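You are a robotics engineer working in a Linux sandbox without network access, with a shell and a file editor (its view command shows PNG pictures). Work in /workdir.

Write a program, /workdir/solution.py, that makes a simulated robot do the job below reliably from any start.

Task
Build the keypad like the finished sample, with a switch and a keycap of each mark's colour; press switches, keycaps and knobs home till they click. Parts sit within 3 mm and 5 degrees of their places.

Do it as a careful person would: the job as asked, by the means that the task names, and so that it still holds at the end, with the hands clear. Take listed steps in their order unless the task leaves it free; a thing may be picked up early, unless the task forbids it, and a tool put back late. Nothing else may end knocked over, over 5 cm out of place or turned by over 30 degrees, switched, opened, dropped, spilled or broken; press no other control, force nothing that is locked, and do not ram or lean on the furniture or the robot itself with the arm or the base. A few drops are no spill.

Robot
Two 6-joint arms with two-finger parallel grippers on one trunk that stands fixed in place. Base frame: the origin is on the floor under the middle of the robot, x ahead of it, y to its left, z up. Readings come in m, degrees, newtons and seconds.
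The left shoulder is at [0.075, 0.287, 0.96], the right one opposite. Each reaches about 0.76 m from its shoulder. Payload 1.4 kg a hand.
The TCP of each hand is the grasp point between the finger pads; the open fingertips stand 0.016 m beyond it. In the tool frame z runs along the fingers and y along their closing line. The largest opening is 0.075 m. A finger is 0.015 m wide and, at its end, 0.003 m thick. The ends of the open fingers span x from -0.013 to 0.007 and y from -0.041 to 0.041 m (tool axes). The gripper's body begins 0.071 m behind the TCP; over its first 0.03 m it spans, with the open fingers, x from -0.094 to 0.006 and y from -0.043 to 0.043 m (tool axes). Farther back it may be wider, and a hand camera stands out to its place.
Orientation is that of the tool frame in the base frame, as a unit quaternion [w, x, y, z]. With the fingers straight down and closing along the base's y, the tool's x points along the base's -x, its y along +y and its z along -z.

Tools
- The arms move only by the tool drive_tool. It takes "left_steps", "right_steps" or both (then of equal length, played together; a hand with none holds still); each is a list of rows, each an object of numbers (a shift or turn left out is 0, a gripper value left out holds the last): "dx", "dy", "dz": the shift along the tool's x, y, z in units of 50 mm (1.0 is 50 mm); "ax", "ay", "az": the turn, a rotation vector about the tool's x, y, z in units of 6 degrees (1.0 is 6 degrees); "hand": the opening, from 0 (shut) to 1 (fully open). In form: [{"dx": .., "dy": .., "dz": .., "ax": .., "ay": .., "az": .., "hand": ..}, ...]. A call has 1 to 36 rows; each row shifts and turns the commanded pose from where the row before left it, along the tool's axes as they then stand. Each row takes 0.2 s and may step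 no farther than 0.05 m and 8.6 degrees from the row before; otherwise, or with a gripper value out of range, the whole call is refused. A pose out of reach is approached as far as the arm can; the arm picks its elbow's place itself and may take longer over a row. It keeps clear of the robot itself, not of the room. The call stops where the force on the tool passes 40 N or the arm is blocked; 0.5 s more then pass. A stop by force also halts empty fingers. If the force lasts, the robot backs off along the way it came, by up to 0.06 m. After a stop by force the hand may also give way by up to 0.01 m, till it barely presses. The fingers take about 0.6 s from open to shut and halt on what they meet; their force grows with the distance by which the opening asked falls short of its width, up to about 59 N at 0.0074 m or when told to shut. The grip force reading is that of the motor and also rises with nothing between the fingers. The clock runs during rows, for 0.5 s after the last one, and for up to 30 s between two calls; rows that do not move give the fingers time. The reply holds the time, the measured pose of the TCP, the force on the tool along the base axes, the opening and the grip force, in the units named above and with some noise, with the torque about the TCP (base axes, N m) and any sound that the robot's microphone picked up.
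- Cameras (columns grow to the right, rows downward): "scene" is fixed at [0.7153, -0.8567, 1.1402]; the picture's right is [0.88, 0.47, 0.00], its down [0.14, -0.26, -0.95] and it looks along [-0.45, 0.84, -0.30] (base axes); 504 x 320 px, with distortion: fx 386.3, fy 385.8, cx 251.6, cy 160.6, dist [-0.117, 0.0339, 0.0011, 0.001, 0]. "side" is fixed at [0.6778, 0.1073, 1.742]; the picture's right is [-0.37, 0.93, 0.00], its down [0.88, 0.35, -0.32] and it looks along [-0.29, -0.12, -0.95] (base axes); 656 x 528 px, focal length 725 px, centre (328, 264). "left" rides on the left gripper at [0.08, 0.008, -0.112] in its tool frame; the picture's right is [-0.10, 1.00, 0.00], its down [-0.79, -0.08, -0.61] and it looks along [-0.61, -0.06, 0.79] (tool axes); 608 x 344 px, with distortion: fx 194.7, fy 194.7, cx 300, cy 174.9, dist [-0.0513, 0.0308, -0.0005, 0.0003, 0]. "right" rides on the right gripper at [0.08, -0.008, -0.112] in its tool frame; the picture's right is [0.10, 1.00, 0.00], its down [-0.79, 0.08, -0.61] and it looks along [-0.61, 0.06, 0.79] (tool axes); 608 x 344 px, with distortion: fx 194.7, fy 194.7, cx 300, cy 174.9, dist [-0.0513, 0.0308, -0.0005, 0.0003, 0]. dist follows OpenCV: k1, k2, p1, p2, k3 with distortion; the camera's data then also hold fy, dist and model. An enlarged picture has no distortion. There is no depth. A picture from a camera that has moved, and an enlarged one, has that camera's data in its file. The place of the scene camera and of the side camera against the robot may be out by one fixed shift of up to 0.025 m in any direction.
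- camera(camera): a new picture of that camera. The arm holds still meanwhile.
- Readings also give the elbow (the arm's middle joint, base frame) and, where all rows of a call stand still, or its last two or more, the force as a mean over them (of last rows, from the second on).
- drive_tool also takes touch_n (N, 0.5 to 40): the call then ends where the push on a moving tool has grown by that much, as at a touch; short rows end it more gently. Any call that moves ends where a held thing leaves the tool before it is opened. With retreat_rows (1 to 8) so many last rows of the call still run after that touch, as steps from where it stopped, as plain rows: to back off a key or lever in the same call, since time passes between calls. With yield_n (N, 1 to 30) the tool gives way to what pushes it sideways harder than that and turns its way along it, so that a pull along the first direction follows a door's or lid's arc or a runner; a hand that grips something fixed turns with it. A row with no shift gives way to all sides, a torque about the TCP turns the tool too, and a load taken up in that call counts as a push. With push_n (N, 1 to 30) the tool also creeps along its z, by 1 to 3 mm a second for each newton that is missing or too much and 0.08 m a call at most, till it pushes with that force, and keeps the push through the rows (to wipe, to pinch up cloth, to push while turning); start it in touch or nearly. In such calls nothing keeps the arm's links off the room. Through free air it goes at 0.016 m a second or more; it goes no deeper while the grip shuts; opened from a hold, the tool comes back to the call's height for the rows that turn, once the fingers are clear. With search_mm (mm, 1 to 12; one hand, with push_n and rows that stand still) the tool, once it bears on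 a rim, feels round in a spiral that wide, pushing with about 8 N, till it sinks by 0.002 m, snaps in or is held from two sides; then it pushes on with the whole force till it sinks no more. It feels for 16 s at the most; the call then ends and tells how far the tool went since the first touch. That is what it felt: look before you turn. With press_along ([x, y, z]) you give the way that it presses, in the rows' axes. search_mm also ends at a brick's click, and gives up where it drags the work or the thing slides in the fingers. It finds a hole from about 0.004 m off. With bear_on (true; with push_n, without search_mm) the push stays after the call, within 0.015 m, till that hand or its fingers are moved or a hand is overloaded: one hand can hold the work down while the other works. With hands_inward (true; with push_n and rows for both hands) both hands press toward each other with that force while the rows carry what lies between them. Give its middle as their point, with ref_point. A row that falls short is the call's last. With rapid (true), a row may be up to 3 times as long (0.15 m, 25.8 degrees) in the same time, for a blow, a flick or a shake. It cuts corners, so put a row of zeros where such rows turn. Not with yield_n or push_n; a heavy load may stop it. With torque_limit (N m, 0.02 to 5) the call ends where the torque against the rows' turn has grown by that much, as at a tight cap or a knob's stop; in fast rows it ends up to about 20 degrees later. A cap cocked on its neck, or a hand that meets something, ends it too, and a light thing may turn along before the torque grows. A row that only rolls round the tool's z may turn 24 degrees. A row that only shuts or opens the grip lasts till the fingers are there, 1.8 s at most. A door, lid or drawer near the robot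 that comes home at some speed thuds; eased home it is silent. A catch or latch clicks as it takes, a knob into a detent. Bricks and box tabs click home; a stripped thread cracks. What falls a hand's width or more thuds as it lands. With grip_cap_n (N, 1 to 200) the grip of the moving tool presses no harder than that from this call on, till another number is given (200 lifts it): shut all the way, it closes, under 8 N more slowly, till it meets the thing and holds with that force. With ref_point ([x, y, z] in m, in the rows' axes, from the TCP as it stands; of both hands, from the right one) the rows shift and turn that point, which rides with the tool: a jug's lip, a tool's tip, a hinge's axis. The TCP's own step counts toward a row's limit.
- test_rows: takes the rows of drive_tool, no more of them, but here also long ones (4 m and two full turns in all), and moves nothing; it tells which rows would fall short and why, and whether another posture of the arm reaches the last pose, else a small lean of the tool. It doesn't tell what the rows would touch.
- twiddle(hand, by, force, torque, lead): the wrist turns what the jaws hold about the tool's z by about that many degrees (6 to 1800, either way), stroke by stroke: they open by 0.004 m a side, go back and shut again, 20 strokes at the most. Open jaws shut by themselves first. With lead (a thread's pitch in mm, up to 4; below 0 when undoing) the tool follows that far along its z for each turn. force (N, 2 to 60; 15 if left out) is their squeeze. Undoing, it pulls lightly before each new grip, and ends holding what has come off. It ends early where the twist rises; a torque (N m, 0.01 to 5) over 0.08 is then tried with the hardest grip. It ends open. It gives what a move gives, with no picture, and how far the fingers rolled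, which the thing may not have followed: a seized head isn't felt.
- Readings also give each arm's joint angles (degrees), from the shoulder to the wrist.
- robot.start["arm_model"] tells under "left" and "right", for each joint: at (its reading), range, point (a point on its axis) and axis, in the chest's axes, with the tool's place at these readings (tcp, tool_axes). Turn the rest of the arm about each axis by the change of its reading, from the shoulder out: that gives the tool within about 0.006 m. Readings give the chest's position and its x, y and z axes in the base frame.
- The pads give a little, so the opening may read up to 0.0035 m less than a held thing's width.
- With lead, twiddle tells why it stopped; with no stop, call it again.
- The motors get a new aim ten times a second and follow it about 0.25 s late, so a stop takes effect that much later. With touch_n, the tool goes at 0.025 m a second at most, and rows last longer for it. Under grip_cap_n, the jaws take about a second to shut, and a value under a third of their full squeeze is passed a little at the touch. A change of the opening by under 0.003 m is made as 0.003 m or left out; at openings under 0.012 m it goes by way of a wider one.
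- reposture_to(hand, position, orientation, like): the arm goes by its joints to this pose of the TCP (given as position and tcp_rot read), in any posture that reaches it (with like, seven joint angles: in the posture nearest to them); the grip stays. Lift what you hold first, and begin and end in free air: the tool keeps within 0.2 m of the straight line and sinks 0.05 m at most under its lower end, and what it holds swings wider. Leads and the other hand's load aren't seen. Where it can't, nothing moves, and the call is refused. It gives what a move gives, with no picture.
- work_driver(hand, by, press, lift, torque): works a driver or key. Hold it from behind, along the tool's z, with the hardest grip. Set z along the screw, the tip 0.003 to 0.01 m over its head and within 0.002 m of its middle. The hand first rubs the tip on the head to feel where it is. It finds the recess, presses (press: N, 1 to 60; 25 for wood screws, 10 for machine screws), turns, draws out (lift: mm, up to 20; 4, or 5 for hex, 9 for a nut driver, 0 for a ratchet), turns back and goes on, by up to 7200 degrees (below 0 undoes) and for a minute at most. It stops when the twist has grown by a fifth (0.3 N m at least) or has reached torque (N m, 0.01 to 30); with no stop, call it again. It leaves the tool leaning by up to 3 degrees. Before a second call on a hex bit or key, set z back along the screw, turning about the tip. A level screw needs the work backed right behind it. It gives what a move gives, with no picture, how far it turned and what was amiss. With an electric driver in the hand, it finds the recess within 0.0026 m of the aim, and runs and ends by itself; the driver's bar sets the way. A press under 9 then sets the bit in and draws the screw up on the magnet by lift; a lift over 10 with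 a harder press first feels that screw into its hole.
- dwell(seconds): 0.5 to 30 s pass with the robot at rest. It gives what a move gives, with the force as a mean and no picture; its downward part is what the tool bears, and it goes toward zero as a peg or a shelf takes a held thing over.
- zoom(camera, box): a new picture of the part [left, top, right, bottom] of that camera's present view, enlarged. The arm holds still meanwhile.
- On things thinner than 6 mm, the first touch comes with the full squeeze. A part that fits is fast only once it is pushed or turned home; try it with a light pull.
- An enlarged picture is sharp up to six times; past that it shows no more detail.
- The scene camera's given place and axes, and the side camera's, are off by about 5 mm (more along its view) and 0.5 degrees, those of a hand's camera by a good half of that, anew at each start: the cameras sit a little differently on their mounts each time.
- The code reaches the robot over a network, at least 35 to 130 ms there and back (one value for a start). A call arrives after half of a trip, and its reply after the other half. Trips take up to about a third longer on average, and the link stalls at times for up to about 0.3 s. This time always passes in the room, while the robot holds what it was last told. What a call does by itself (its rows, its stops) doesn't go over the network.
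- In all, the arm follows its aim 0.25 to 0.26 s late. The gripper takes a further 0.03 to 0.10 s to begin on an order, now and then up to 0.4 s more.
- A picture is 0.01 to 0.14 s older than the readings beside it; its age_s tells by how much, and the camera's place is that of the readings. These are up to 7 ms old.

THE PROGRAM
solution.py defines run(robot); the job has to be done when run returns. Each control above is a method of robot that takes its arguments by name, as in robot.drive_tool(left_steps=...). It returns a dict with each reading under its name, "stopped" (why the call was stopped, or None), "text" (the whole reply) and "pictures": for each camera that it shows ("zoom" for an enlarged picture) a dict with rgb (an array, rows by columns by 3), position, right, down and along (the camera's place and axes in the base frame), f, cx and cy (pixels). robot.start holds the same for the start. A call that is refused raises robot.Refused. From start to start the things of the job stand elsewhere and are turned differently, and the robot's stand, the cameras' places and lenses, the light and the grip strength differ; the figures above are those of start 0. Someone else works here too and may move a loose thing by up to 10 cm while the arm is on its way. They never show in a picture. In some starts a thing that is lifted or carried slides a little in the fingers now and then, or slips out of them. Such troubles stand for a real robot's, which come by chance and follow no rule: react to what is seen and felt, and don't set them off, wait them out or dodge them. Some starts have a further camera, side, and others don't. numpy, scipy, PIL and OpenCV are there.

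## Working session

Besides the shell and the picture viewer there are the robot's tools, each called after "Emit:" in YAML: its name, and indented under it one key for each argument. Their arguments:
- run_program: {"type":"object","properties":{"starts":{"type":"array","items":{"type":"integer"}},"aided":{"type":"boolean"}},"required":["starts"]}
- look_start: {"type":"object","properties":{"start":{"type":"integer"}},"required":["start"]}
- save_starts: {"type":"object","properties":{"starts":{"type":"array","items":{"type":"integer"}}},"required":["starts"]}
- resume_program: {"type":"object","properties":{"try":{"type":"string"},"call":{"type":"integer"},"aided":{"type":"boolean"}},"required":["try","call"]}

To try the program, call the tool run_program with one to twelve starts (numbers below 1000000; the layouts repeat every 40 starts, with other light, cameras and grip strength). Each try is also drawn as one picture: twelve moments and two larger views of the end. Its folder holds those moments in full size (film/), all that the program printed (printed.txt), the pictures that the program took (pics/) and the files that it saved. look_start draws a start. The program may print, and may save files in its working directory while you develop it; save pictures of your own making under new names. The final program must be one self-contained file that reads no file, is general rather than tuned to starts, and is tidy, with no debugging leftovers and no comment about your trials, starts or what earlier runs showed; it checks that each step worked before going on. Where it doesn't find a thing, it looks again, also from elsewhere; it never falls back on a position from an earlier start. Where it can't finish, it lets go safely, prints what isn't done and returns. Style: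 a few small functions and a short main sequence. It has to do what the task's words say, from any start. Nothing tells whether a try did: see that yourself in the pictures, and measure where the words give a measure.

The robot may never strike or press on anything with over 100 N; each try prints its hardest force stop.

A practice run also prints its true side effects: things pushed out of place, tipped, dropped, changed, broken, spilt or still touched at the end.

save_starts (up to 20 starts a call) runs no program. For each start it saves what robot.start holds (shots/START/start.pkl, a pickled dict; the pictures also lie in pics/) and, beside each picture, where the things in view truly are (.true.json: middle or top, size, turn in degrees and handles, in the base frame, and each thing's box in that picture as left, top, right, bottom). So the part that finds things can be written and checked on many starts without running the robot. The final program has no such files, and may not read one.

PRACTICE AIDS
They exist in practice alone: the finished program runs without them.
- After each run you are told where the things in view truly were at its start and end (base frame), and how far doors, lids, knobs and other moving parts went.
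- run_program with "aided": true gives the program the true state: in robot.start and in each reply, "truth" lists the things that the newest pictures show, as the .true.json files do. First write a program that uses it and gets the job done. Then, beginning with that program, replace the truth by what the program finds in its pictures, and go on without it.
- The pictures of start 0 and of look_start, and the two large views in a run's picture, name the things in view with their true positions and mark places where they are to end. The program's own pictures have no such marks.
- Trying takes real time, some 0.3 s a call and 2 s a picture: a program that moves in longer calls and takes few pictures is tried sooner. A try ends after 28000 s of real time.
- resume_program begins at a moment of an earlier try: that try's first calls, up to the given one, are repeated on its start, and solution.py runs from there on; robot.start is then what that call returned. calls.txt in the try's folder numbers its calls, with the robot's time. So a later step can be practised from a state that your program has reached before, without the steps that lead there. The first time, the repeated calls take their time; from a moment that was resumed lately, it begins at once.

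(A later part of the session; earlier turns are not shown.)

```bash
cd /workdir/dev; cat src/a_head.py src/b_view.py
```

```text
"""Builds the keypad with two arms, guided by the cameras on their wrists.

Things are found by fitting the edges of their shapes to the pictures. The hand, the part in it and
the seat are measured in one and the same picture, so the errors of the arm's readings drop out.
"""
import copy
from contextlib import contextmanager, suppress
from dataclasses import dataclass, replace
from functools import cached_property
from itertools import product

import cv2
import numpy as np
from scipy.optimize import linear_sum_assignment
from scipy.spatial import ConvexHull
from scipy.spatial.transform import Rotation

MM = 0.001
DEG = np.pi / 180
UP = np.array([0.0, 0.0, 1.0])
TABLE = 0.75
HUES = {"red": 4, "orange": 27, "yellow": 48, "green": 130, "blue": 216, "purple": 268}


class Setback(Exception):
    """A step did not work out, and the part has to be begun anew."""


# ---------------------------------------------------------------- poses and shapes

def rot(vector):
    return cv2.Rodrigues(np.array(vector, float))[0]


def rotvec(R):
    return Rotation.from_matrix(R).as_rotvec()


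def norm(vector):
    return np.linalg.norm(vector, axis=-1)


class Pose:
    def __init__(self, p=(0, 0, 0), R=np.eye(3)):
        self.p, self.R = np.array(p, float), np.array(R, float)

    def __matmul__(self, other):
        if isinstance(other, Pose):
            return Pose(self @ other.p, self.R @ other.R)
        return np.asarray(other) @ self.R.T + self.p

    @property
    def inv(self):
        return Pose(-self.R.T @ self.p, self.R.T)

    @property
    def yaw(self):
        return np.arctan2(self.R[1, 0], self.R[0, 0])

    @property
    def lean(self):
        return np.arccos(min(1.0, self.R[2, 2]))

    def moved(self, shift):
        return Pose(self.p + shift, self.R)

    def raised(self, height):
        return self.moved(height * UP)

    def turned(self, yaw):
        return Pose(self.p, self.R @ rot(yaw * UP))


def flat(x, y, z, yaw=0.0):
    return Pose((x, y, z), rot(yaw * UP))


def apart(a, b):
    return norm((a.p - b.p)[:2])


def turn_between(a, b):
    return norm(rotvec(a.R @ b.R.T))


def glide(start, end, pace, turn):
    """Poses that lead from one pose to another, in steps of at most so many metres and radians."""
    step = start.inv @ end
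    n = int(max(norm(step.p) / pace, norm(rotvec(step.R)) / turn)) + 1
    return [start @ Pose(step.p * k, rot(rotvec(step.R) * k)) for k in np.arange(1, n + 1) / n]


def ring(hx, hy, z, r=0.0, x=0.0, y=0.0):
    """Corners of a level rectangle with half sides hx and hy, rounded by r."""
    arc = np.linspace(0, np.pi / 2, 7 if r else 1)
    return [(x + a * (hx - r + r * np.cos(t)), y + b * (hy - r + r * np.sin(t)), z)
            for a, b, t in product((-1, 1), (-1, 1), arc)]


class Solid:
    """The convex hull of points given in millimetres. A shape is a list of solids."""

    def __init__(self, *rings, crease=25):
        self.points = np.unique(np.vstack(rings).round(4), axis=0) * MM
        hull = ConvexHull(self.points)
        face, corner = np.nonzero(hull.neighbors > np.arange(len(hull.neighbors))[:, None])
        sides = hull.equations[np.c_[face, hull.neighbors[face, corner]]]
        ends = self.points[hull.simplices[face[:, None], (corner[:, None] + [1, 2]) % 3]]
        bend = np.arccos(np.clip((sides[:, 0, :3] * sides[:, 1, :3]).sum(1), -1, 1)) / DEG
        self.sides, self.ends, self.sharp = sides[bend > 0.01], ends[bend > 0.01], bend[bend > 0.01] > crease
        self.planes = np.unique(hull.equations.round(7), axis=0)

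    def at(self, pose):
        solid, back = copy.copy(self), np.vstack([np.c_[pose.inv.R, pose.inv.p], [0, 0, 0, 1]])
        solid.points, solid.ends = pose @ self.points, pose @ self.ends
        solid.sides, solid.planes = self.sides @ back, self.planes @ back
        return solid

    def edges(self, eye):
        facing = (self.sides @ np.r_[eye, 1] > 0).sum(1)
        return self.ends[(facing == 1) | (facing == 2) & self.sharp]

    def hides(self, eye, points, grow):
        slope = (points - eye) @ self.planes[:, :3].T + 1e-12
        cut = (grow - self.planes @ np.r_[eye, 1]) / slope
        return np.where(slope < 0, cut, 0).max(1) < np.where(slope > 0, cut, 1).min(1).clip(None, 1)

    def clearance(self, points):
        return (points @ self.planes[:, :3].T + self.planes[:, 3]).max(-1)


def placed(shape, pose):
    return [solid.at(pose) for solid in shape]


def prism(hx, hy, z0, z1, r=0.0, x=0.0, y=0.0):
    return Solid(ring(hx, hy, z0, r, x, y), ring(hx, hy, z1, r, x, y))


def patch(hx, hy, z, r=0.0, x=0.0, y=0.0):
    return Solid(ring(hx, hy, z - 0.02, r, x, y), ring(hx, hy, z, r, x, y), crease=180)


def fingers(opening):
    corners = [(7, 0, 15.3), (7, 2.8, 15.3), (-5, 0, 15.3), (-5, 2.8, 15.3), (6.3, 1.4, 16), (6.3, 2.1, 16),
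               (-4.3, 1.4, 16), (-4.3, 2.1, 16), (7, 0, -6), (7, 6.5, -6), (-27.5, 0, -6), (-27.5, 6.5, -6)]
    return [Solid([(x, side * (y + opening / MM / 2), z) for x, y, z in corners], crease=180) for side in (-1, 1)]


SOCKETS = (np.arange(6) - 2.5) * 19.05
POSTS = (-76.0, 76.0)
CASE_FOOT = TABLE + 2 * MM
MARKS = [patch(7.04, 4.55, 14, x=x, y=-16.48) for x in SOCKETS]
CASE = ([prism(93.05, 24.05, 0, 14, 4.2)] + MARKS + [patch(7.17, 7.17, 14, x=x) for x in SOCKETS]
        + [Solid(ring(7.05, 0.01, 3.86, x=x, y=-24.05), ring(7.05, 0.01, 10.06, x=x, y=-24.05), crease=180)
           for x in SOCKETS]
        + [Solid(ring(3, 3, 14, 3, x), ring(3, 3, 32.3, 3, x), ring(1.9, 1.9, 33.4, 1.9, x)) for x in POSTS])


@dataclass(eq=False)
class Kind:
    """A sort of part. Lengths are in metres, heights are counted from the part's foot."""
    name: str
    shape: list
    turns: int      # in how many ways round it fits
    width: float    # between the fingers
    height: float
    grip: float     # height of the fingertips on it
    home: float = 0.0    # height of its foot in the case, once it is home
    rim: float = 0.0     # how far above home it comes to rest if it misses its seat
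    plunge: float = 0.0  # how far it may be lowered beyond that without being pressed
    clicks: bool = True
    case: Pose = None    # for the case taken by a post: the case's own frame

    @cached_property
    def points(self):
        return np.vstack([solid.points for solid in self.shape])

    @property
    def large(self):
        return self.name in ("bezel", "case")


WELL = patch(3.6, 3.6, 11.22)
SWITCH = Kind("switch", [prism(6.92, 6.92, 0.55, 5),
                         Solid(ring(7.8, 7.8, 5), ring(7.8, 7.8, 7), ring(6.62, 6.62, 11.2), crease=10),
                         WELL, prism(2.05, 0.68, 11.2, 15.05), prism(0.68, 2.05, 11.2, 15.05)],
              4, 0.0156, 0.015, 0.0048, 0.0094, 0.0050, 0.006)
KEYCAP = Kind("keycap", [Solid(ring(9, 9, 0, 1.3), ring(8.72, 8.72, 4.2, 1.5), ring(7.22, 7.22, 9.5, 1.7), crease=40)],
              4, 0.018, 0.0095, 0.0028, 0.0204, 0.0042, 0.006)
BEZEL = Kind("bezel", [prism(93, 24, 0, 8, 4.2), patch(58.4, 10.33, 8, 1.5)] + [patch(3.4, 3.4, 8, 3.4, x) for x in POSTS],
             2, 0.048, 0.008, 0.0025, 0.014, 0.0194, 0.010, clicks=False)
KNOB = Kind("knob", [Solid(ring(9.98, 9.98, 0.49, 9.98), ring(9.98, 9.98, 15.18, 9.98), ring(9.42, 9.42, 16.11, 9.42),
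                           crease=50)],
            24, 0.020, 0.016, 0.0055, 0.022, 0.0114, 0.009)
SEATS = [(kind, flat(x * MM, 0, kind.home))
         for kind, places in ((SWITCH, SOCKETS), (KEYCAP, SOCKETS), (BEZEL, [0]), (KNOB, POSTS)) for x in places]
FRAME = ([prism(93, 6.83, 0, 8, y=y) for y in (-17.17, 17.17)] + [prism(17.3, 24, 0, 8, x=x) for x in (-75.7, 75.7)])
SAMPLE = CASE + [solid for kind, seat in SEATS if kind is not SWITCH for solid in placed(kind.shape, seat)]


# ---------------------------------------------------------------- pictures

def grain(image, blur):
    """The direction of the edge at each pixel, as a vector of the doubled angle."""
    gx, gy = (cv2.Sobel(image, -1, i, 1 - i) / 8 for i in (1, 0))
    xx, xy, yy = ((a * b).sum(2) for a, b in ((gx, gx), (gx, gy), (gy, gy)))
    return cv2.GaussianBlur(np.dstack([xx - yy, 2 * xy]) / (xx + yy + 4.0 ** 2)[..., None], (0, 0), blur)


def stencil(pixels, normals):
    """What grain() gives for an outline, and the pixel of its upper left corner."""
    pixels = pixels.round().astype(int)
    corner = pixels.min(0)
    image = np.zeros((*(pixels.max(0) - corner + 1)[::-1], 2), np.float32)
    nx, ny = normals.T
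    np.add.at(image, tuple((pixels - corner).T[::-1]), np.c_[nx * nx - ny * ny, 2 * nx * ny] / len(pixels))
    return image, corner


def hue_gap(a, b):
    return np.abs((a - b + 180) % 360 - 180)


class View:
    """A picture without distortion. Its screens are solids known to stand in the line of sight."""

    def __init__(self, picture, pose, screens=()):
        self.rgb, self.pose, self.screens = picture["rgb"], pose, list(screens)
        self.f, self.centre = picture["f"], np.array([picture["cx"], picture["cy"]]) - 0.5
        self.size = np.array(self.rgb.shape[1::-1])

    @cached_property
    def smooth(self):
        return cv2.GaussianBlur(self.rgb.astype(np.float32), (0, 0), 0.8)

    @cached_property
    def grain(self):
        return grain(self.smooth, 1.5)

    @cached_property
    def hues(self):
        """The hue of each pixel under white light; NaN where it has hardly any colour."""
        pixels = self.smooth[::4, ::4].reshape(-1, 3) + 4
        cast = np.median(pixels / pixels.mean(1, keepdims=True), axis=0).astype(np.float32)
        hue, saturation, value = cv2.split(cv2.cvtColor(self.smooth / cast.clip(0.85, 1.15), cv2.COLOR_RGB2HSV))
        return np.where((saturation > 0.33) & (saturation * value > 20), hue, np.nan)

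    def pixel(self, points):
        v = self.pose.inv @ points
        return v[..., :2] / np.maximum(v[..., 2:], MM) * self.f + self.centre

    def ground(self, pixel, height):
        ray = self.pose.R @ np.r_[pixel - self.centre, self.f]
        return self.pose.p + ray * (height - self.pose.p[2]) / min(ray[2], -1.0)

    def scale(self, point):
        return self.f / max((self.pose.inv @ point)[2], 0.07)

    def shows(self, points, border=3):
        pixels = self.pixel(points)
        seen = np.all((pixels > border) & (pixels < self.size - 1 - border), axis=1)
        for solid in self.screens:
            seen[seen] = ~solid.hides(self.pose.p, points[seen], 0.5 * MM)
        return seen

    def outline(self, shape, pose, step=4.0):
        """Points on the visible edges of a shape, in its own frame, with their normals in the picture."""
        eye = pose.inv @ self.pose.p
        ends = np.vstack([solid.edges(eye) for solid in shape] + [np.zeros((1, 2, 3))])
        span = np.diff(self.pixel(pose @ ends), axis=1)[:, 0]
        length = np.minimum(norm(span), 2000) + 1e-9
        total = np.r_[0, np.cumsum(length)]
        at = np.arange(step / 2, total[-1], step)
        k = np.searchsorted(total, at) - 1
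        points = ends[k, 0] + (ends[k, 1] - ends[k, 0]) * ((at - total[k]) / length[k])[:, None]
        seen = self.shows(pose @ points)
        for solid in shape:
            seen[seen] = ~solid.hides(eye, points[seen], -0.04 * MM)
        return points[seen], (span[k, ::-1] * [1, -1] / norm(span[k])[:, None])[seen]

    def align(self, shape, poses, reach):
        """Of the poses, each slid by up to so many pixels, the one whose outline suits the picture best."""
        field = cv2.copyMakeBorder(self.grain, *[reach] * 4, cv2.BORDER_CONSTANT)
        best, found = -1.0, poses[0]
        for pose in poses:
            points, normals = self.outline(shape, pose)
            if len(points) < 12:
                continue
            pixels = self.pixel(pose @ points)
            image, (x, y) = stencil(pixels, normals)
            window = field[y:y + image.shape[0] + 2 * reach, x:x + image.shape[1] + 2 * reach]
            _, score, _, at = cv2.minMaxLoc(cv2.matchTemplate(window, image, cv2.TM_CCORR))
            if score > best:
                a, b = (np.r_[pixels.mean(0) - self.centre + slide, self.f] for slide in (0, np.array(at) - reach))
                best, found = score, self.pose @ Pose(R=rot(np.cross(a / norm(a), b / norm(b)))) @ self.pose.inv @ pose
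        return found

    def nearest_edges(self, pixels, normals, reach):
        """How far along each normal the next edge lies, and how clear it is (0 to 1)."""
        steps = np.arange(-reach - 2, reach + 3)
        across, along = pixels[:, None] + steps[:, None] * normals[:, None], normals[:, None, ::-1] * [1, -1]
        profile = sum(cv2.remap(self.smooth, (across + k * along).astype(np.float32), None, cv2.INTER_LINEAR,
                                borderMode=cv2.BORDER_REPLICATE) for k in (-2, 0, 2)) / 3
        slope = norm(profile[:, 2:] - profile[:, :-2])
        before, peak, after = slope[:, :-2], slope[:, 1:-1], slope[:, 2:]
        clear = peak ** 2 / (peak ** 2 + 10 ** 2) * ((peak >= before) & (peak > after))
        pick = np.arange(len(pixels)), np.argmax(clear * peak ** 0.3 * np.exp(-(steps[2:-2] / reach) ** 2), axis=1)
        fine = 0.5 * (before - after)[pick] / np.minimum((before + after - 2 * peak)[pick], -1e-6)
        return steps[2:-2][pick[1]] + fine.clip(-1, 1), clear[pick]

    def refine(self, shape, prior, shift, turn, reaches=(8, 6, 4, 3, 2)):
        """Draws a shape onto the edges in the picture, allowing for about that much shift and turn.

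        Returns the pose and the share of the outline that lies on an edge.
        """
        pose, stiffness = prior, np.diag(np.r_[shift * np.ones(3), turn * np.ones(3)] ** -2)
        for reach in reaches:
            points, normals = self.outline(shape, pose)
            if len(points) < 12:
                return prior, 0.0
            pixels = self.pixel(pose @ points)
            offset, clear = self.nearest_edges(pixels, normals, reach)
            edges = pixels + offset[:, None] * normals
            for _ in range(3):
                local, drift = self.pose.inv @ pose, prior.inv @ pose
                v = local @ points
                miss = ((edges - self.pixel(pose @ points)) * normals).sum(1)
                pull = np.c_[normals, -(normals * v[:, :2]).sum(1) / v[:, 2]] * (self.f / v[:, 2:]) @ local.R
                J = np.c_[pull, np.cross(points, pull)]
                weighted = J.T * (clear / (1 + (5 * miss / reach) ** 2) / 0.8 ** 2)
                step = np.linalg.solve(weighted @ J + stiffness,
                                       weighted @ miss - stiffness @ np.r_[drift.p, rotvec(drift.R)])
                pose = pose @ Pose(step[:3], rot(step[3:]))
        return pose, float(np.mean(clear * (np.abs(miss) < 1)))

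    def backing(self, shape, pose):
        """The share of a shape's outline that lies on an edge."""
        points, normals = self.outline(shape, pose, 1.5)
        if not len(points):
            return 0.0
        offset, clear = self.nearest_edges(self.pixel(pose @ points), normals, 2)
        return float(np.mean(clear * (np.abs(offset) < 1.2)))

    def mask(self, shape, pose):
        image = np.zeros(self.rgb.shape[:2], np.uint8)
        for solid in shape:
            corners = self.pixel(pose @ solid.points).clip(-5000, 5000).round().astype(np.int32)
            cv2.fillConvexPoly(image, cv2.convexHull(corners), 1)
        return image > 0

    def hue(self, shape, pose):
        """The prevailing hue within a shape's outline, glare left out; NaN if most of it has none."""
        inside = self.mask(shape, pose)
        coloured = inside & np.isfinite(self.hues)
        if coloured.sum() < max(4, 0.25 * inside.sum()):
            return np.nan
        hues, light = self.hues[coloured], self.smooth[coloured].max(1)
        return float(np.median((hues[light <= max(240, np.percentile(light, 15))] + 40) % 360) - 40)
```

```bash
cd /workdir/dev; cat src/c_find.py src/d_arm.py
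```

```text
# ---------------------------------------------------------------- finding things

@dataclass(eq=False)
class Part:
    kind: Kind
    colour: str
    pose: Pose
    quality: float


AREA = np.array([[0.18, -0.48], [0.74, 0.62]])


def slab_outlines(view, cell=2.5 * MM):
    """Places on the table, as (x, y, yaw), where the picture hints at the outline of a keypad."""
    xs, ys = np.meshgrid(np.arange(*AREA[:, 0], cell), np.arange(*AREA[:, 1], cell))
    points = np.dstack([xs, ys, np.full_like(xs, TABLE + 0.014)])
    seen = view.shows(points.reshape(-1, 3), 6).reshape(xs.shape)
    x, y, w, h = cv2.boundingRect(seen.astype(np.uint8))
    xs, ys, points, seen = (a[y:y + max(h, 1), x:x + max(w, 1)] for a in (xs, ys, points, seen))
    top = cv2.remap(view.smooth, view.pixel(points).astype(np.float32), None, cv2.INTER_LINEAR)
    field = cv2.copyMakeBorder(grain(top, 1.2) * seen[..., None], *[50] * 4, cv2.BORDER_CONSTANT)
    rim = np.array([(x, 24 * s, 0, 1) for x in range(-90, 91, 3) for s in (-1, 1)]
                   + [(93 * s, y, 1, 0) for y in np.arange(-21, 22, 1.5) for s in (-1, 1)])
    best, yaws = np.zeros(xs.shape), np.zeros(xs.shape)
    for yaw, scale in product(np.arange(0, 180, 5) * DEG, (0.92, 1.0, 1.08)):
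        R = rot(yaw * UP)[:2, :2]
        image, (x, y) = stencil(rim[:, :2] @ R.T * scale * MM / cell, rim[:, 2:] @ R.T)
        score = cv2.matchTemplate(field, image, cv2.TM_CCORR)[50 + y:, 50 + x:][:xs.shape[0], :xs.shape[1]]
        yaws[score > best], best = yaw, np.maximum(best, score)
    for _ in range(8):
        at = np.unravel_index(best.argmax(), best.shape)
        if best[at] < 0.2:
            break
        yield xs[at], ys[at], yaws[at]
        best[np.hypot(xs - xs[at], ys - ys[at]) < 0.02] = 0


def coloured(view, pose):
    """Whether several colours show within the outline of a keypad."""
    hues = view.hues[view.mask([prism(58, 24, 0, 20)], pose)]
    shown = [np.sum(hue_gap(hues, hue) < 12) > 12 * (view.scale(pose.p) * MM) ** 2 for hue in HUES.values()]
    return sum(shown) >= 4


def find_slabs(view, shapes):
    """The best fit in a picture, as (pose, quality), of each of the named shapes that it shows."""
    fits = []
    for (x, y, yaw), (name, shape) in product(slab_outlines(view), shapes.items()):
        for half_turn in (0,) if name == "bezel" else (0, np.pi):
            guess = flat(x, y, CASE_FOOT, yaw + half_turn)
            pose = view.align(shape, [guess.turned(k * DEG) for k in (-3, 0, 3)], 14)
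            pose, quality = view.refine(shape, pose, 0.015, 3 * DEG, (10, 8, 6, 4, 3, 2))
            if abs(pose.p[2] - TABLE) < 0.04 and pose.lean < 9 * DEG and (name == "bezel") != coloured(view, pose):
                fits.append((quality * view.shows(pose @ shape[0].points + 0.015 * UP).mean() ** 0.3, name, pose))
    found = {}
    for quality, name, pose in sorted(fits, key=lambda fit: -fit[0]):
        if quality > 0.5 and name not in found and all(apart(pose, other) > 0.045 for other, _ in found.values()):
            found[name] = pose, quality
    return found


def colour_spots(view, covered):
    """Places on the table where the picture shows a patch of colour of about a part's size."""
    hues = np.where(covered, np.nan, view.hues)
    spots = []
    for hue, spread in ((0, 14), (42, 28), (134, 45), (218, 25), (268, 25)):
        mask = cv2.morphologyEx((hue_gap(hues, hue) <= spread).astype(np.uint8), cv2.MORPH_CLOSE, np.ones((3, 3)))
        _, _, stats, middles = cv2.connectedComponentsWithStats(mask)
        for (_, _, w, h, area), middle in zip(stats[1:], middles[1:]):
            spot = view.ground(middle, TABLE + 0.007)
            scale = view.scale(spot) * MM
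            inside = np.all((spot[:2] > AREA[0]) & (spot[:2] < AREA[1]))
            if inside and area > max(20, 35 * scale ** 2) and max(w, h) < 70 * scale:
                spots.append(spot)
    return spots


def doubt(kind):
    """How far a standing part may be turned from where it is expected, about its three axes."""
    return np.array([1.2, 1.2, 0.01 if kind is KNOB else 4]) * DEG


def identify(view, spot):
    """The part that stands at a spot of colour, if any. A switch is told by the well in its top."""
    fits = []
    for kind in (SWITCH, KEYCAP, KNOB):
        yaws = [0] if kind is KNOB else np.arange(0, 90, 9) * DEG
        reach = int(9 * MM * view.scale(spot)) + 2
        pose = view.align(kind.shape, [flat(*spot[:2], TABLE, yaw) for yaw in yaws], reach)
        pose, quality = view.refine(kind.shape, pose, 0.01, doubt(kind), (6, 4, 3, 2) if reach > 20 else (4, 3, 2))
        hue = view.hue(kind.shape, pose)
        if quality < 0.4 or np.isnan(hue) or kind is KNOB and not 31 < hue < 46:
            continue
        colour = "brass" if kind is KNOB else min(HUES, key=lambda name: hue_gap(HUES[name], hue))
        part = Part(kind, colour, pose, quality * min(1.0, view.scale(spot) / 2500) ** 0.5)
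        if kind is not SWITCH:
            fits.append(part)
        elif view.backing([WELL], pose) > 0.55:
            return part
    return max(fits, key=lambda part: part.quality, default=None)


def find_parts(view, covered):
    parts = []
    found = filter(None, (identify(view, spot) for spot in colour_spots(view, covered)))
    for part in sorted(found, key=lambda part: -part.quality):
        if all(apart(part.pose, other.pose) > 0.014 for other in parts):
            parts.append(part)
    return parts



# ---------------------------------------------------------------- the arms

BASES = {"left": np.array([0.06, 0.3, 0.96]), "right": np.array([0.06, -0.3, 0.96])}
STIFFNESS = np.array([80, 80, 80, 10, 10, 10.0])
TIP = np.array([6.3, 0, 15.7]) * MM
FULL_OPENING = 0.075
USUAL_LAG = np.array([0, 0, -3 * MM, 0, 0, 0])
LAG_RANGE = np.r_[[8 * MM] * 3, [5 * DEG] * 3]
CLEAR = TABLE + 0.065


def tool(heading, tilt):
    """The hand's axes with the fingers down, then swung by tilt towards the heading."""
    return rot(heading * UP) @ rot([0, -tilt, 0]) @ np.diag([-1.0, 1, -1])


def joints_for(side, pose):
    wrist = pose @ [-0.044, 0, -0.1662] - BASES[side]
    swing = np.arctan2(wrist[1], wrist[0])
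    R = rot(-swing * UP) @ pose.R
    yaw, pitch = np.arcsin(np.clip(R[1, 2], -1, 1)), np.arctan2(-R[2, 2], R[0, 2])
    across = (rot([0, pitch, 0]) @ rot(yaw * UP)).T @ R[:, 1]
    out, up = np.hypot(*wrist[:2]) - 0.02 - 0.074 * np.cos(pitch), wrist[2] + 0.074 * np.sin(pitch)
    upper, fore, span = 0.264, np.hypot(0.245, 0.06), np.hypot(out, up)
    shoulder = np.pi / 2 - np.arctan2(up, out) - corner_angle(upper, span, fore)
    elbow = np.pi - corner_angle(upper, fore, span) + np.arctan2(0.06, 0.245)
    roll = np.arctan2(across[2], across[1])
    return np.array([swing, shoulder, elbow, pitch - shoulder - elbow + np.pi / 2, yaw, roll])


def corner_angle(a, b, opposite):
    return np.arccos(np.clip((a * a + b * b - opposite * opposite) / (2 * a * b), -1, 1))


def pose_for(side, q):
    pose = Pose(BASES[side])
    for turn, link in (([0, 0, q[0]], [0.02, 0, 0]), ([0, q[1], 0], [0, 0, 0.264]),
                       ([0, q[2] - np.pi / 2, 0], [0.245, 0, 0.06]), ([0, q[3], 0], [0.074, 0, 0]),
                       ([0, 0, q[4]], [0, 0, 0]), ([q[5], 0, 0], [0.1662, 0, -0.044])):
        pose = pose @ Pose(R=rot(turn)) @ Pose(link)
    return pose @ Pose(R=rot([0, np.pi / 2, 0]))


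class Arm:
    """One arm. aim is the commanded pose, tcp the one that is read, hand the best guess at the true one."""

    def __init__(self, robot, side):
        self.robot, self.side = robot, side
        self.skew, self.lag, self.shortfalls, self.balked = Pose(), USUAL_LAG, 0, []
        self.holding, self.held, self.clicks, self.parked = None, None, 0, False
        self.read(robot.start)
        self.aim = self.tcp
        self.lens = picture = robot.start["pictures"][side]
        axes = Rotation.from_matrix(np.array([picture["right"], picture["down"], picture["along"]]).T)
        self.mount = self.tcp.inv @ Pose(picture["position"], axes.as_matrix())

    def read(self, reply):
        w, x, y, z = reply[self.side + "_tcp_rot"]
        self.tcp = Pose(reply[self.side + "_position"], Rotation.from_quat([x, y, z, w]).as_matrix())
        self.opening, self.joints = reply[self.side + "_width"], list(reply[self.side + "_joint angles"])
        self.clicks += any(word in str(reply.get("heard")) for word in ("snap", "click"))

    @property
    def hand(self):
        return self.tcp @ self.skew

    def send(self, rows):
        reply = self.robot.drive_tool(**{self.side + "_steps": rows})
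        self.read(reply)
        self.parked = False
        self.shortfalls += "out of reach" in reply["text"]
        if reply["stopped"]:
            self.aim = self.tcp
        return not reply["stopped"]

    def drive(self, path, rest=1, opening=None):
        """Leads the aim through the poses. False if the arm was stopped on the way."""
        rows = []
        for pose in path:
            for goal in glide(self.aim, pose, 0.045, 0.14):
                row, self.aim = self.aim.inv @ goal, goal
                values = np.r_[row.p / 0.05, rotvec(row.R) / (6 * DEG)].tolist()
                rows.append(dict(zip(("dx", "dy", "dz", "ax", "ay", "az"), values)))
        rows += [{"dx": 0.0} for _ in range(rest)]
        if opening is not None:
            rows[0]["hand"] = min(1.0, opening / FULL_OPENING)
        finished = all(self.send(rows[k:k + 36]) for k in range(0, len(rows), 36))
        if self.holding and self.opening < 0.4 * self.holding.kind.width:
            self.holding = None
            raise Setback("it slipped out of the fingers")
        return finished

    def grip(self, opening):
        self.send([{"hand": min(1.0, opening / FULL_OPENING)}])

    def lift(self, height, pace=0.012):
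        return self.drive(glide(self.aim, self.aim.raised(height), pace, 1))

    def settle(self):
        """Goes down in short steps until the hand no longer follows."""
        for _ in range(5):
            height = self.tcp.p[2]
            if not self.lift(-0.007) or height - self.tcp.p[2] < 0.003:
                return

    def bottom(self, tcp):
        """The height of the lowest point of the fingers and of what they hold."""
        points = np.vstack([TIP, self.held @ self.holding.kind.points]) if self.holding else TIP[None]
        return (tcp @ self.skew @ points)[:, 2].min()

    def rise(self, level=CLEAR):
        if self.bottom(self.tcp) < level - 0.008:
            self.lift(level + 4 * MM - self.bottom(self.aim))

    def travel(self, hand, opening=None):
        """Rises clear of the things on the table, then swings the joints to a pose in free air."""
        goal = hand @ self.skew.inv
        for _ in range(4):
            self.rise(min(CLEAR, self.bottom(goal)) if apart(goal, self.tcp) < 0.03 else CLEAR)
            start, end = joints_for(self.side, self.aim), joints_for(self.side, goal)
            n = int(max(np.abs(end - start).max() / 0.09, norm(goal.p - self.aim.p) / 0.03)) + 1
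            floors = np.linspace(self.bottom(self.aim), self.bottom(goal), n + 1)[1:]
            path = [pose_for(self.side, q) for q in np.linspace(start, end, n + 1)[1:]]
            path = [pose.raised(max(0, z - self.bottom(pose))) for pose, z in zip(path, floors)]
            if self.drive(path, 2, opening) and self.on_aim():
                return
        self.balked.append(hand)
        raise Setback("the arm does not get there")

    def on_aim(self):
        """Whether the hand is where it was sent. If not, the aim is set anew to where it is."""
        if not self.shortfalls and norm(self.aim.p - self.tcp.p) < 0.02 and turn_between(self.aim, self.tcp) < 7 * DEG:
            return True
        self.aim, self.lag, self.shortfalls = self.tcp, USUAL_LAG, 0
        x, y, z, w = Rotation.from_matrix(self.tcp.R).as_quat().tolist()
        with suppress(self.robot.Refused):
            self.read(self.robot.reposture_to(hand=self.side, position=self.tcp.p.tolist(), orientation=[w, x, y, z],
                                              like=self.joints))
        return False

    def approach(self, hand):
        """Comes down on a pose, always by the same loop, so that the joints lag by the same amount."""
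        goal = hand @ self.skew.inv
        end = Pose(goal.p + self.lag[:3], rot(self.lag[3:]) @ goal.R)
        sideways = rot(joints_for(self.side, end)[0] * UP)[:, 1]
        loop = ((10, 26), (10, 26), (4, 25), (0, 22), (0, 17), (0, 12), (0, 8), (0, 4), (0, 0))
        out = [self.aim.raised(h) for h in (0.012, 0.024)] if self.aim.p[2] < end.p[2] + 0.02 else []
        self.drive(out + [end.moved((side * sideways + up * UP) * MM) for side, up in loop])
        if self.shortfalls > 1:
            raise Setback("it is out of reach this way")

    def learn(self, gain, touching=False):
        """Takes note of how far the last approach ended from its aim."""
        lag = np.r_[self.aim.p - self.tcp.p, rotvec(self.aim.R @ self.tcp.R.T)]
        lag = self.lag + gain * (lag - self.lag) * ([1, 1, 0, 0, 0, 0] if touching else 1)
        self.lag = np.clip(lag, USUAL_LAG - LAG_RANGE, USUAL_LAG + LAG_RANGE)

    def yielding(self, force):
        """How far the joints give when the fingertips bear on something with a force."""
        q = joints_for(self.side, self.tcp)
        here = pose_for(self.side, q) @ TIP
        return np.array([(pose_for(self.side, q + d) @ TIP - here) @ force / 1e-6 for d in np.eye(6) * 1e-6]) / STIFFNESS

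    def press(self, newtons, rub=0.0):
        """Presses straight down on what the hand touches, circling by rub, and lets off again."""
        start, q, give = self.aim, joints_for(self.side, self.aim), self.yielding(-newtons * UP)
        give *= min(1.0, 0.14 / norm(pose_for(self.side, q + give).p - self.tcp.p))
        ramp = [pose_for(self.side, q + give * k) for k in (0.15, 0.3, 0.45, 0.6, 0.75, 0.9, 1)]
        circle = [ramp[-1].moved(rot(k * UP)[:, 0] * rub) for k in range(13 if rub else 2)]
        if not self.drive(ramp + circle + ramp[::-2] + [start], rest=0):
            self.aim = self.tcp

    def look(self, point, zoom):
        camera = self.hand @ self.mount
        whole = View(self.lens, camera)
        half = whole.size / zoom / 2
        middle = np.clip(whole.pixel(point), half, whole.size - half)
        reply = self.robot.zoom(camera=self.side, box=np.r_[middle - half, middle + half].tolist())
        if self.side + "_position" in reply:
            self.read(reply)
        return View(reply["pictures"]["zoom"], self.hand @ self.mount, placed(fingers(self.opening), self.hand))

    def level(self, pose):
        """Corrects the hand's tilt so that a thing seen at a pose lies level. Returns the correction."""
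        fix = Pose(self.tcp.p, rot(np.cross(pose.R[:, 2], UP))) @ Pose(-self.tcp.p)
        skew = self.tcp.R.T @ fix.R @ self.hand.R
        if norm(rotvec(skew)) > 10 * DEG:
            return Pose()
        self.skew = Pose(R=skew)
        return fix

    def find_fingers(self):
        """Where the camera sees the fingers in the hand's frame, and how well."""
        view, shape = self.look(self.hand @ [0, 0, 0.008], 6), fingers(self.opening)
        view.screens = []
        guesses = [self.hand.moved((self.hand.p - view.pose.p) * k) for k in np.linspace(-0.06, 0.06, 17)]
        pose, quality = view.refine(shape, view.align(shape, guesses, 60), 0.003, 0.05 * DEG, (4, 3, 2))
        return self.hand.inv @ pose.p, quality
```

```bash
cd /workdir/dev; cat src/e_bench.py src/f_plan.py
```

```text
# ---------------------------------------------------------------- what is where

STATIONS = [("left", 0.45, 0.11), ("left", 0.48, 0.36), ("left", 0.30, 0.36), ("left", 0.30, 0.10),
            ("right", 0.46, -0.16), ("right", 0.30, -0.17),
            ("right", 0.38, -0.03), ("right", 0.48, -0.04), ("right", 0.52, -0.29), ("right", 0.38, -0.31),
            ("left", 0.38, 0.02), ("left", 0.38, 0.24), ("left", 0.52, 0.21), ("left", 0.39, 0.48)]
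FIRST_ROUND = 6
FOOTPRINT = np.array([(x, y, 0) for x in np.linspace(-93, 93, 7) for y in (-24, 24)]) * MM


def track(view, shape, pose, reach, turn=0, sway=3 * DEG):
    """Finds a thing again that is expected within some metres and degrees of a pose."""
    guesses = [pose.turned(k * DEG) for k in range(-turn, turn + 1, 2)]
    guess = view.align(shape, guesses, int(reach * view.scale(pose.p)) + 4)
    if not turn:
        guess = Pose(guess.p, pose.R)
    return view.refine(shape, guess, 0.01, np.array([sway, sway, 3 * DEG]))


def borne_out(view, pose, quality):
    """Whether a fit of a long thing is good, and enough of it is in view to trust that."""
    return quality > 0.58 and view.shows(pose @ FOOTPRINT + 0.008 * UP).mean() > 0.3


def distance(points, side):
    return norm((points - BASES[side])[..., :2])


def nearest_side(point):
    return min(BASES, key=lambda side: distance(point, side))


def box(kind):
    return prism(93 if kind is BEZEL else kind.width / MM / 2, kind.width / MM / 2, -20, kind.height / MM)


class Bench:
    """The arms, and what is known about the things on the table."""

    def __init__(self, robot):
        self.robot, self.arms = robot, {side: Arm(robot, side) for side in BASES}
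        self.loose, self.fitted = [], []
        self.case = self.sample = self.site = None
        self.sureness = {"case": 0.0, "sample": 0.0}
        self.mark_hues = [[] for _ in MARKS]
        self.colours = self.extent = None
        self.lost_at, self.vain_searches = np.array([0.45, 0.0]), 0

    @property
    def keypad(self):
        return CASE + [solid for kind, pose in self.fitted for solid in placed(kind.shape, pose)]

    @property
    def clicks(self):
        return sum(arm.clicks for arm in self.arms.values())

    def begin_step(self):
        self.vain_searches = 0
        for arm in self.arms.values():
            arm.balked = []

    def use(self, side):
        for arm in self.arms.values():
            if arm.side != side:
                self.park(arm)
        return self.arms[side]

    def park(self, arm):
        if not arm.parked:
            arm.travel(Pose((0.27, 1.55 * BASES[arm.side][1], 0.95), tool(0, 0)))
            arm.parked = True

    def slabs(self):
        return [(name, shape, pose) for name, shape, pose in
                (("case", self.keypad, self.case), ("sample", SAMPLE, self.sample)) if pose]

    def obstacles(self, but=None, case=True):
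        solids = [box(part.kind).at(part.pose) for part in self.loose if part is not but]
        solids += [prism(96, 27, -20, 42).at(self.sample)] if self.sample else []
        solids += [prism(3, 3, 0, 33.4, x=x).at(self.case) for x in POSTS]
        if case:
            solids += placed([prism(93, 24, -20, 14)] + [box(kind).at(pose) for kind, pose in self.fitted], self.case)
        return solids

    def tall_things(self):
        solids = [solid for kind, pose in self.fitted if kind in (KEYCAP, KNOB) for solid in placed(kind.shape, pose)]
        return placed(solids, self.case)

    def outside(self, points):
        """How far points lie beyond the part of the table on which things were seen."""
        return np.maximum(self.extent[0] - points[..., :2], points[..., :2] - self.extent[1]).max(-1)

    def known(self, kind, colour):
        return [part for part in self.loose if (part.kind, part.colour) == (kind, colour)]

    def best(self, kind, colour):
        return max(self.known(kind, colour), key=lambda part: part.quality, default=None)

    def note(self, part):
        """Enters a sighting, unless a better one of the same part is there."""
        twins = [other for other in self.loose if (other.kind is BEZEL) == (part.kind is BEZEL) and (
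            apart(other.pose, part.pose) < (0.03 if (other.kind, other.colour) == (part.kind, part.colour) else 0.012))]
        if all(other.quality < part.quality for other in twins):
            self.loose = [other for other in self.loose if other not in twins] + [part]

    def scan_slabs(self, arm, view):
        shapes = {"case": self.keypad, "sample": SAMPLE, "bezel": BEZEL.shape}
        found = find_slabs(view, shapes)
        if not found:
            return
        pose, quality = max(found.values(), key=lambda fit: fit[1])
        fix = arm.level(pose) if quality > 0.65 else Pose()
        view.pose, view.screens = fix @ view.pose, placed(view.screens, fix)
        for name, (pose, quality) in found.items():
            pose = fix @ pose
            if any(other != name and apart(pose, at) < 0.045 and self.sureness[other] > quality
                   for other, _, at in self.slabs()):
                continue
            if name == "bezel":
                self.note(Part(BEZEL, "white", pose, 0.7 * quality))
            elif quality > self.sureness[name]:
                self.sureness[name] = quality
                setattr(self, name, pose)
            if name == "case" and quality > 0.6:
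                for hues, hue in zip(self.mark_hues, mark_hues(view, pose)):
                    hues += [hue] if np.isfinite(hue) else []

    def scan_parts(self, view, afresh=False):
        """Enters the small parts in a picture; afresh, it first forgets those that it should show."""
        covered = np.zeros(view.rgb.shape[:2], bool)
        for name, shape, pose in self.slabs():
            fit, quality = track(view, shape, pose, 0.03, 4)
            covered |= view.mask(shape, fit if quality > 0.5 else pose)
            if afresh and borne_out(view, fit, quality):
                setattr(self, name, fit)
        if afresh:
            for bezel in self.known(BEZEL, "white"):
                fit, quality = track(view, BEZEL.shape, bezel.pose, 0.03, 4)
                if borne_out(view, fit, quality):
                    bezel.pose = fit
            self.loose = [part for part in self.loose if part.kind is BEZEL
                          or not view.shows(part.pose.p[None], 0.015 * view.scale(part.pose.p))[0]]
        for part in find_parts(view, covered):
            self.note(part)
        for _, _, pose in self.slabs():
            self.loose = [part for part in self.loose if part.quality > 0.6
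                          or np.any(np.abs(pose.inv @ part.pose.p)[:2] > (0.098, 0.030))]

    def visit(self, station):
        side, x, y = station
        arm, tilt = self.use(side), max(0.0, distance(np.array([x, y, 0]), side) - 0.34) * 3.0
        arm.travel(Pose((x, y, 0.92), tool(0, tilt)), None if arm.holding else 0.05)
        view = arm.look(arm.hand @ [0.08, 0, 0.2], 1.7)
        self.scan_slabs(arm, view)
        self.scan_parts(view)
        return arm

    def search(self, found, near):
        """Looks from station after station, the nearest first, until something is found."""
        for station in sorted(STATIONS, key=lambda station: norm(station[1:] - near[:2] - [0.03, 0])):
            if found():
                break
            self.visit(station)
        return found()

    def lose_case(self):
        self.lost_at, self.case, self.sureness["case"] = self.case.p, None, 0.0

    def find_case(self):
        if not self.search(lambda: self.case, self.lost_at):
            self.vain_searches += 1
            raise Setback("the case is not to be seen")

    def locate(self, kind, colour):
        self.find_case()
        if not self.search(lambda: self.best(kind, colour), self.lost_at):
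            self.vain_searches += 1
            raise Setback("it is not to be seen")
        return self.best(kind, colour)


def mark_hues(view, case):
    seen = view.shows(case @ [mark.points.mean(0) for mark in MARKS], 8)
    return [view.hue([mark], case) if shown else np.nan for mark, shown in zip(MARKS, seen)]


def survey(bench):
    """Maps the table, finds each camera's place on its hand and reads the colours of the marks."""
    offsets = {side: [] for side in BASES}
    for k, station in enumerate(STATIONS):
        if k >= FIRST_ROUND and bench.case and bench.sample and all(bench.mark_hues):
            break
        arm = bench.visit(station)
        offsets[arm.side].append(arm.find_fingers())
    for side, fits in offsets.items():
        best = max(quality for _, quality in fits)
        offset = np.median([offset for offset, quality in fits if quality >= 0.75 * best], axis=0)
        bench.arms[side].mount = Pose(-offset) @ bench.arms[side].mount
    if not bench.case or sum(not hues for hues in bench.mark_hues) > 1:
        raise Setback("the case and its marks are not to be seen")
    gaps = [[np.sum(hue_gap(np.array(hues), hue)) for hue in HUES.values()] for hues in bench.mark_hues]
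    bench.colours = [list(HUES)[k] for k in linear_sum_assignment(gaps)[1]] * 2 + ["white", "brass", "brass"]
    points = [pose @ corner for _, _, pose in bench.slabs() for corner in FOOTPRINT]
    points += [part.pose.p for part in bench.loose if part.quality > 0.45]
    bench.extent = np.min(points, axis=0)[:2], np.max(points, axis=0)[:2]


# ---------------------------------------------------------------- choosing a grasp

HOVER = 0.058
STOP_COST = 3
WIDEST = np.array([(119, 0, -117), (55, 0, -95), (8, -75, -80), (8, 75, -80), (-98, -72, -80), (-98, 72, -80)]) * MM
CROSSBEAM = prism(150, 900, 0, 868)
NO_PADS = np.zeros((0, 3))
BULK = np.array([(x, y, z) for x, z in ((103, -93), (119, -117), (63, -120)) for y in (-28, 0, 28)]
                + [(x, y, -66) for x in (-98, -45, 8) for y in (-46, 0, 46)]) * MM


@dataclass
class Grasp:
    cost: float
    arm: Arm
    part: Part
    pose: Pose      # of the part as it lies
    hand: Pose      # in the frame of that pose
    width: float    # of the part between the fingers
    target: Pose    # of that pose: in the case's frame for a seat, in the base frame for a stop on the table
    stop: bool


def hand_on(kind, tilt, shift=0.0):
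    """The hand's pose on a part, closing along the part's y."""
    R, side = tool(0, tilt), 1 if tilt >= 0 else -1
    lowest = np.array([1 + 5.3 * side, 0, 15.7]) * MM
    return Pose([-shift - side * 5.5 * MM * np.cos(tilt) ** 6, 0, kind.grip] - R @ lowest, R)


def opening_for(width):
    return width + (0.011 if 0.01 < width < 0.04 else 0.016)


def finger_points(opening):
    return np.array([(7 - u * (12 + 22.5 * v), side * (opening / MM / 2 + w * (2.8 + 3.7 * v)), 15.5 - 21.5 * v)
                     for u, v, w, side in product((0, 0.5, 1), np.linspace(0, 1, 5), (0, 1), (-1, 1))]) * MM


def effort(arm, hand, pads, obstacles):
    """A cost that grows as the joints near their limits, as the hand comes close to things, and where it failed."""
    q = np.array([joints_for(arm.side, hand.raised(h) @ arm.skew.inv) for h in (0, HOVER)]).T / DEG
    spare = np.array([(q[2] - 33) / 24, (88 - abs(q[3])) / 10, (118 - abs(q[5])) / 16, (116 - q[1]) / 8]).min(1)
    points = hand @ np.vstack([BULK, pads])
    room = np.array([solid.clearance(points) for solid in obstacles] + [np.ones(len(points))])
    room[-1, :len(BULK)] = points[:len(BULK), 2] - TABLE
    room = np.r_[room.min(1), CROSSBEAM.clearance(hand @ arm.skew.inv @ WIDEST).min() - 3 * MM]
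    crowding = np.maximum(0, 5 * MM - room) / (2.5 * MM)
    failures = sum(apart(hand, other) < 0.04 and turn_between(hand, other) < 20 * DEG for other in arm.balked)
    return 25 * np.sum(np.maximum(0, 1 - spare) ** 2) + np.sum(np.minimum(crowding, 6) ** 2) + 5 * failures


def holds(kind, stop):
    """Ways to hold a part, as the hand's pose on it, the width between the fingers and a cost."""
    tilts = np.arange(-24 if kind is BEZEL else 0, 46, 4) * DEG
    for tilt, shift in product(tilts, (0.015, 0.035) if kind is BEZEL else (0,)):
        hand, cost = hand_on(kind, tilt, shift), (0.15 if stop else 0.8) * (tilt / (10 * DEG)) ** 2
        yield hand, kind.width, cost
        if stop and kind.turns == 4:
            yield flat(0, 0, 0, 45 * DEG) @ hand, 1.4 * kind.width, cost + 8


def grasps(bench, part, at, targets, stop):
    """For each arm and hold, the best way to take a part from a pose to a target, and the cost of its second half."""
    around, at_target = bench.obstacles(part), bench.obstacles(part, case=stop)
    poses = [at.turned(turn) for turn in turns(part.kind)]
    for arm, (hand, width, cost) in product(bench.arms.values(), holds(part.kind, stop)):
        pads = finger_points(opening_for(width))
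        picks = [effort(arm, pose @ hand, pads, around) + 0.2 * turn_between(pose @ hand, arm.hand) for pose in poses]
        places = [effort(arm, (target if stop else bench.case @ target) @ hand, pads, at_target) + extra + cost
                  for target, extra in targets]
        pose, (target, _) = poses[np.argmin(picks)], targets[np.argmin(places)]
        yield Grasp(min(picks) + min(places), arm, part, pose, hand, width, target, stop), min(places)


def cheapest(ways):
    return min(ways, key=lambda grasp: grasp.cost)


def turns(kind):
    return np.arange(kind.turns) * 2 * np.pi / kind.turns


def table_grid():
    xs, ys = np.meshgrid(np.arange(*AREA[:, 0], 0.01), np.arange(*AREA[:, 1], 0.01))
    return np.c_[xs.ravel(), ys.ravel(), np.full(xs.size, TABLE)]


def strain(points, side, easy):
    """A cost that grows as points lie beyond a distance that is easy to reach for an arm."""
    reach = distance(points, side)
    return (np.maximum(0, np.maximum(reach - easy, 0.26 - reach)) / 0.035) ** 2


def strains(points, easy):
    return np.array([strain(points, side, easy) for side in BASES])


def free_spot(bench, part, side):
    """An empty place on the table for a part, within easy reach of an arm."""
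    spots, goal = table_grid(), bench.site or bench.case
    obstacles = bench.obstacles(part) + [prism(104, 35, -30, 30).at(goal)]
    room = np.min([solid.clearance(spots + 0.004 * UP) for solid in obstacles], axis=0)
    cramped = np.maximum(0, (0.125 if part.kind.large else 0.038) - room) / 0.006
    remote = np.maximum(0, bench.outside(spots) + (0.05 if part.kind.large else 0.02)) / 0.005
    cost = cramped ** 2 + remote ** 2 + norm(spots - goal.p) + 4 * np.maximum(0, spots[:, 0] - 0.5)
    return spots[np.argmin(cost + strain(spots, side, 0.47) + 0.3 * strain(spots, nearest_side(part.pose.p), 0.5))]


def ways_aside(bench, part, side):
    """Grasps that take a part to an empty place on the table."""
    spot = free_spot(bench, part, side)
    targets = [(flat(*spot, yaw * DEG), 0) for yaw in range(-90, 91, 30)]
    return [grasp for grasp, _ in grasps(bench, part, part.pose, targets, stop=True)]


def ways_to_seat(bench, part, seat, may_stop):
    """Grasps for the way to the seat, and for a stop on the table if a new grip there may be much better."""
    beside = any(kind is part.kind and apart(pose, seat) < 0.025 for kind, pose in bench.fitted)
    between = beside * (30 if part.kind is KEYCAP else 4)
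    targets = [(seat.turned(turn), between * abs(np.sin(turn))) for turn in turns(part.kind)]
    direct, placing = zip(*grasps(bench, part, part.pose, targets, stop=False))
    if not may_stop or cheapest(direct).cost < min(placing) + STOP_COST:
        return direct
    detours = ways_aside(bench, part, direct[np.argmin(placing)].arm.side)
    onward = cheapest(grasp for grasp, _ in grasps(bench, part, cheapest(detours).target, targets, stop=False))
    return [*direct, *(replace(grasp, cost=grasp.cost + onward.cost + STOP_COST) for grasp in detours)]


def in_the_way(bench, centres, R):
    """For each loose part, whether it lies where the case would stand at each of the centres."""
    return np.array([(np.abs((part.pose.p - centres) @ R)[..., :2] < (0.123, 0.054)).all(-1) & (not part.kind.large)
                     for part in bench.loose])


def assembly_cost(bench, centres, R):
    """How hard it is to bring all parts to their seats, with the case at each of the centres."""
    total = 0
    for (kind, seat), colour in zip(SEATS, bench.colours):
        fitting = strains(centres + R @ seat.p, 0.45)
        part = bench.best(kind, colour)
        picking = strains(part.pose.p, 0.48)[:, None] if part else np.zeros((2, 1))
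        total += np.minimum((fitting + picking).min(0), fitting.min(0) + picking.min(0) + 1.5)
    return total


def work_site(bench):
    """The place on the table where the case is best worked on; None if that is where it stands."""
    case, centres = bench.case, table_grid() + (CASE_FOOT - TABLE) * UP
    fixed = [prism(112, 62, -30, 42).at(bench.sample)] if bench.sample else []
    fixed += [prism(108, 46, -30, 30).at(part.pose) for part in bench.loose if part.kind.large]
    best, site = assembly_cost(bench, case.p[None], case.R)[0] - 22, None
    for turn in np.arange(-90, 91, 15) * DEG:
        R = rot((case.yaw + turn) * UP)
        rims = centres[:, None] + FOOTPRINT @ R.T
        cost = assembly_cost(bench, centres, R) + 4 * in_the_way(bench, centres, R).sum(0) + turn ** 2
        cost += np.min([strains(case @ (x * MM, 0, 0), 0.52)[:, None] + strains(centres + R[:, 0] * x * MM, 0.48)
                        for x in POSTS], axis=(0, 1))
        cost[bench.outside(rims).max(1) > -0.008] = np.inf
        for solid in fixed:
            cost[solid.clearance(rims).min(1) < 0] = np.inf
        if cost.min() < best:
            best, site = cost.min(), Pose(centres[cost.argmin()], R)
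    return site


def ways_to_site(bench):
    """Grasps on the case's posts that take it to the work site."""
    ways, pads = [], finger_points(0.022)
    around = bench.obstacles(case=False)[:-len(POSTS)]
    for x, heading in product(POSTS, np.arange(0, 360, 15) * DEG):
        frame = flat(x * MM, 0, 0, heading)
        kind = Kind("case", placed(CASE, frame.inv), 1, 0.006, 0.033, 0.018, case=frame.inv)
        part = Part(kind, "grey", bench.case @ frame, 1.0)
        for arm, tilt in product(bench.arms.values(), np.arange(0, 46, 5) * DEG):
            hand = hand_on(kind, tilt)
            cost = 0.3 * (tilt / (10 * DEG)) ** 2 + 3 * np.cos(heading) ** 2
            for case in (bench.case, bench.site):
                cost += effort(arm, case @ frame @ hand, pads, around + [prism(3, 3, 0, 33.4, x=-x).at(case)])
            ways.append(Grasp(cost, arm, part, part.pose, hand, kind.width, bench.site @ frame, True))
    return ways


def case_route(bench, arm, start, goal):
    """Poses on the way of the carried case that are within reach and keep it off the sample."""
    def cost(route):
        rims = np.vstack([pose @ arm.holding.kind.case @ FOOTPRINT for pose in route])
        room = prism(96, 27, -200, 200).at(bench.sample).clearance(rims).min() if bench.sample else 1.0
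        reach = max(effort(arm, pose @ arm.held.inv, NO_PADS, []) for pose in route[::3])
        return reach + 1000 * max(0.0, 0.035 - room) + 0.2 * len(route)

    middle, turn = Pose((start.p + goal.p) / 2, start.R), (start.inv @ goal).yaw
    stops = [middle.moved([x, y, 0]).turned(k * turn)
             for x, y, k in product((0, -0.05, -0.1), (0, -0.08, 0.08), (0, 0.5, 1))]
    return min((glide(start, stop, 0.016, 3 * DEG) + glide(stop, goal, 0.016, 3 * DEG) for stop in stops), key=cost)


def choose_poke(bench, point):
    """The arm, and the hand's pose in the case's frame, that suit best for pressing on a point of the case."""
    obstacles, ways = bench.obstacles(case=False), []
    for arm, swerve, tilt in product(bench.arms.values(), range(-45, 46, 15), range(8, 46, 4)):
        reach = bench.case @ point - BASES[arm.side]
        R = tool(np.arctan2(reach[1], reach[0]) + swerve * DEG - bench.case.yaw, tilt * DEG)
        hand = Pose(point - R @ (TIP - [1.5 * MM, 0, 0]), R)
        cost = effort(arm, bench.case @ hand, NO_PADS, obstacles) + 0.3 * (tilt / 10) ** 2 + abs(swerve) / 15
        ways.append((cost, arm, hand))
    return min(ways, key=lambda way: way[0])[1:]
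```

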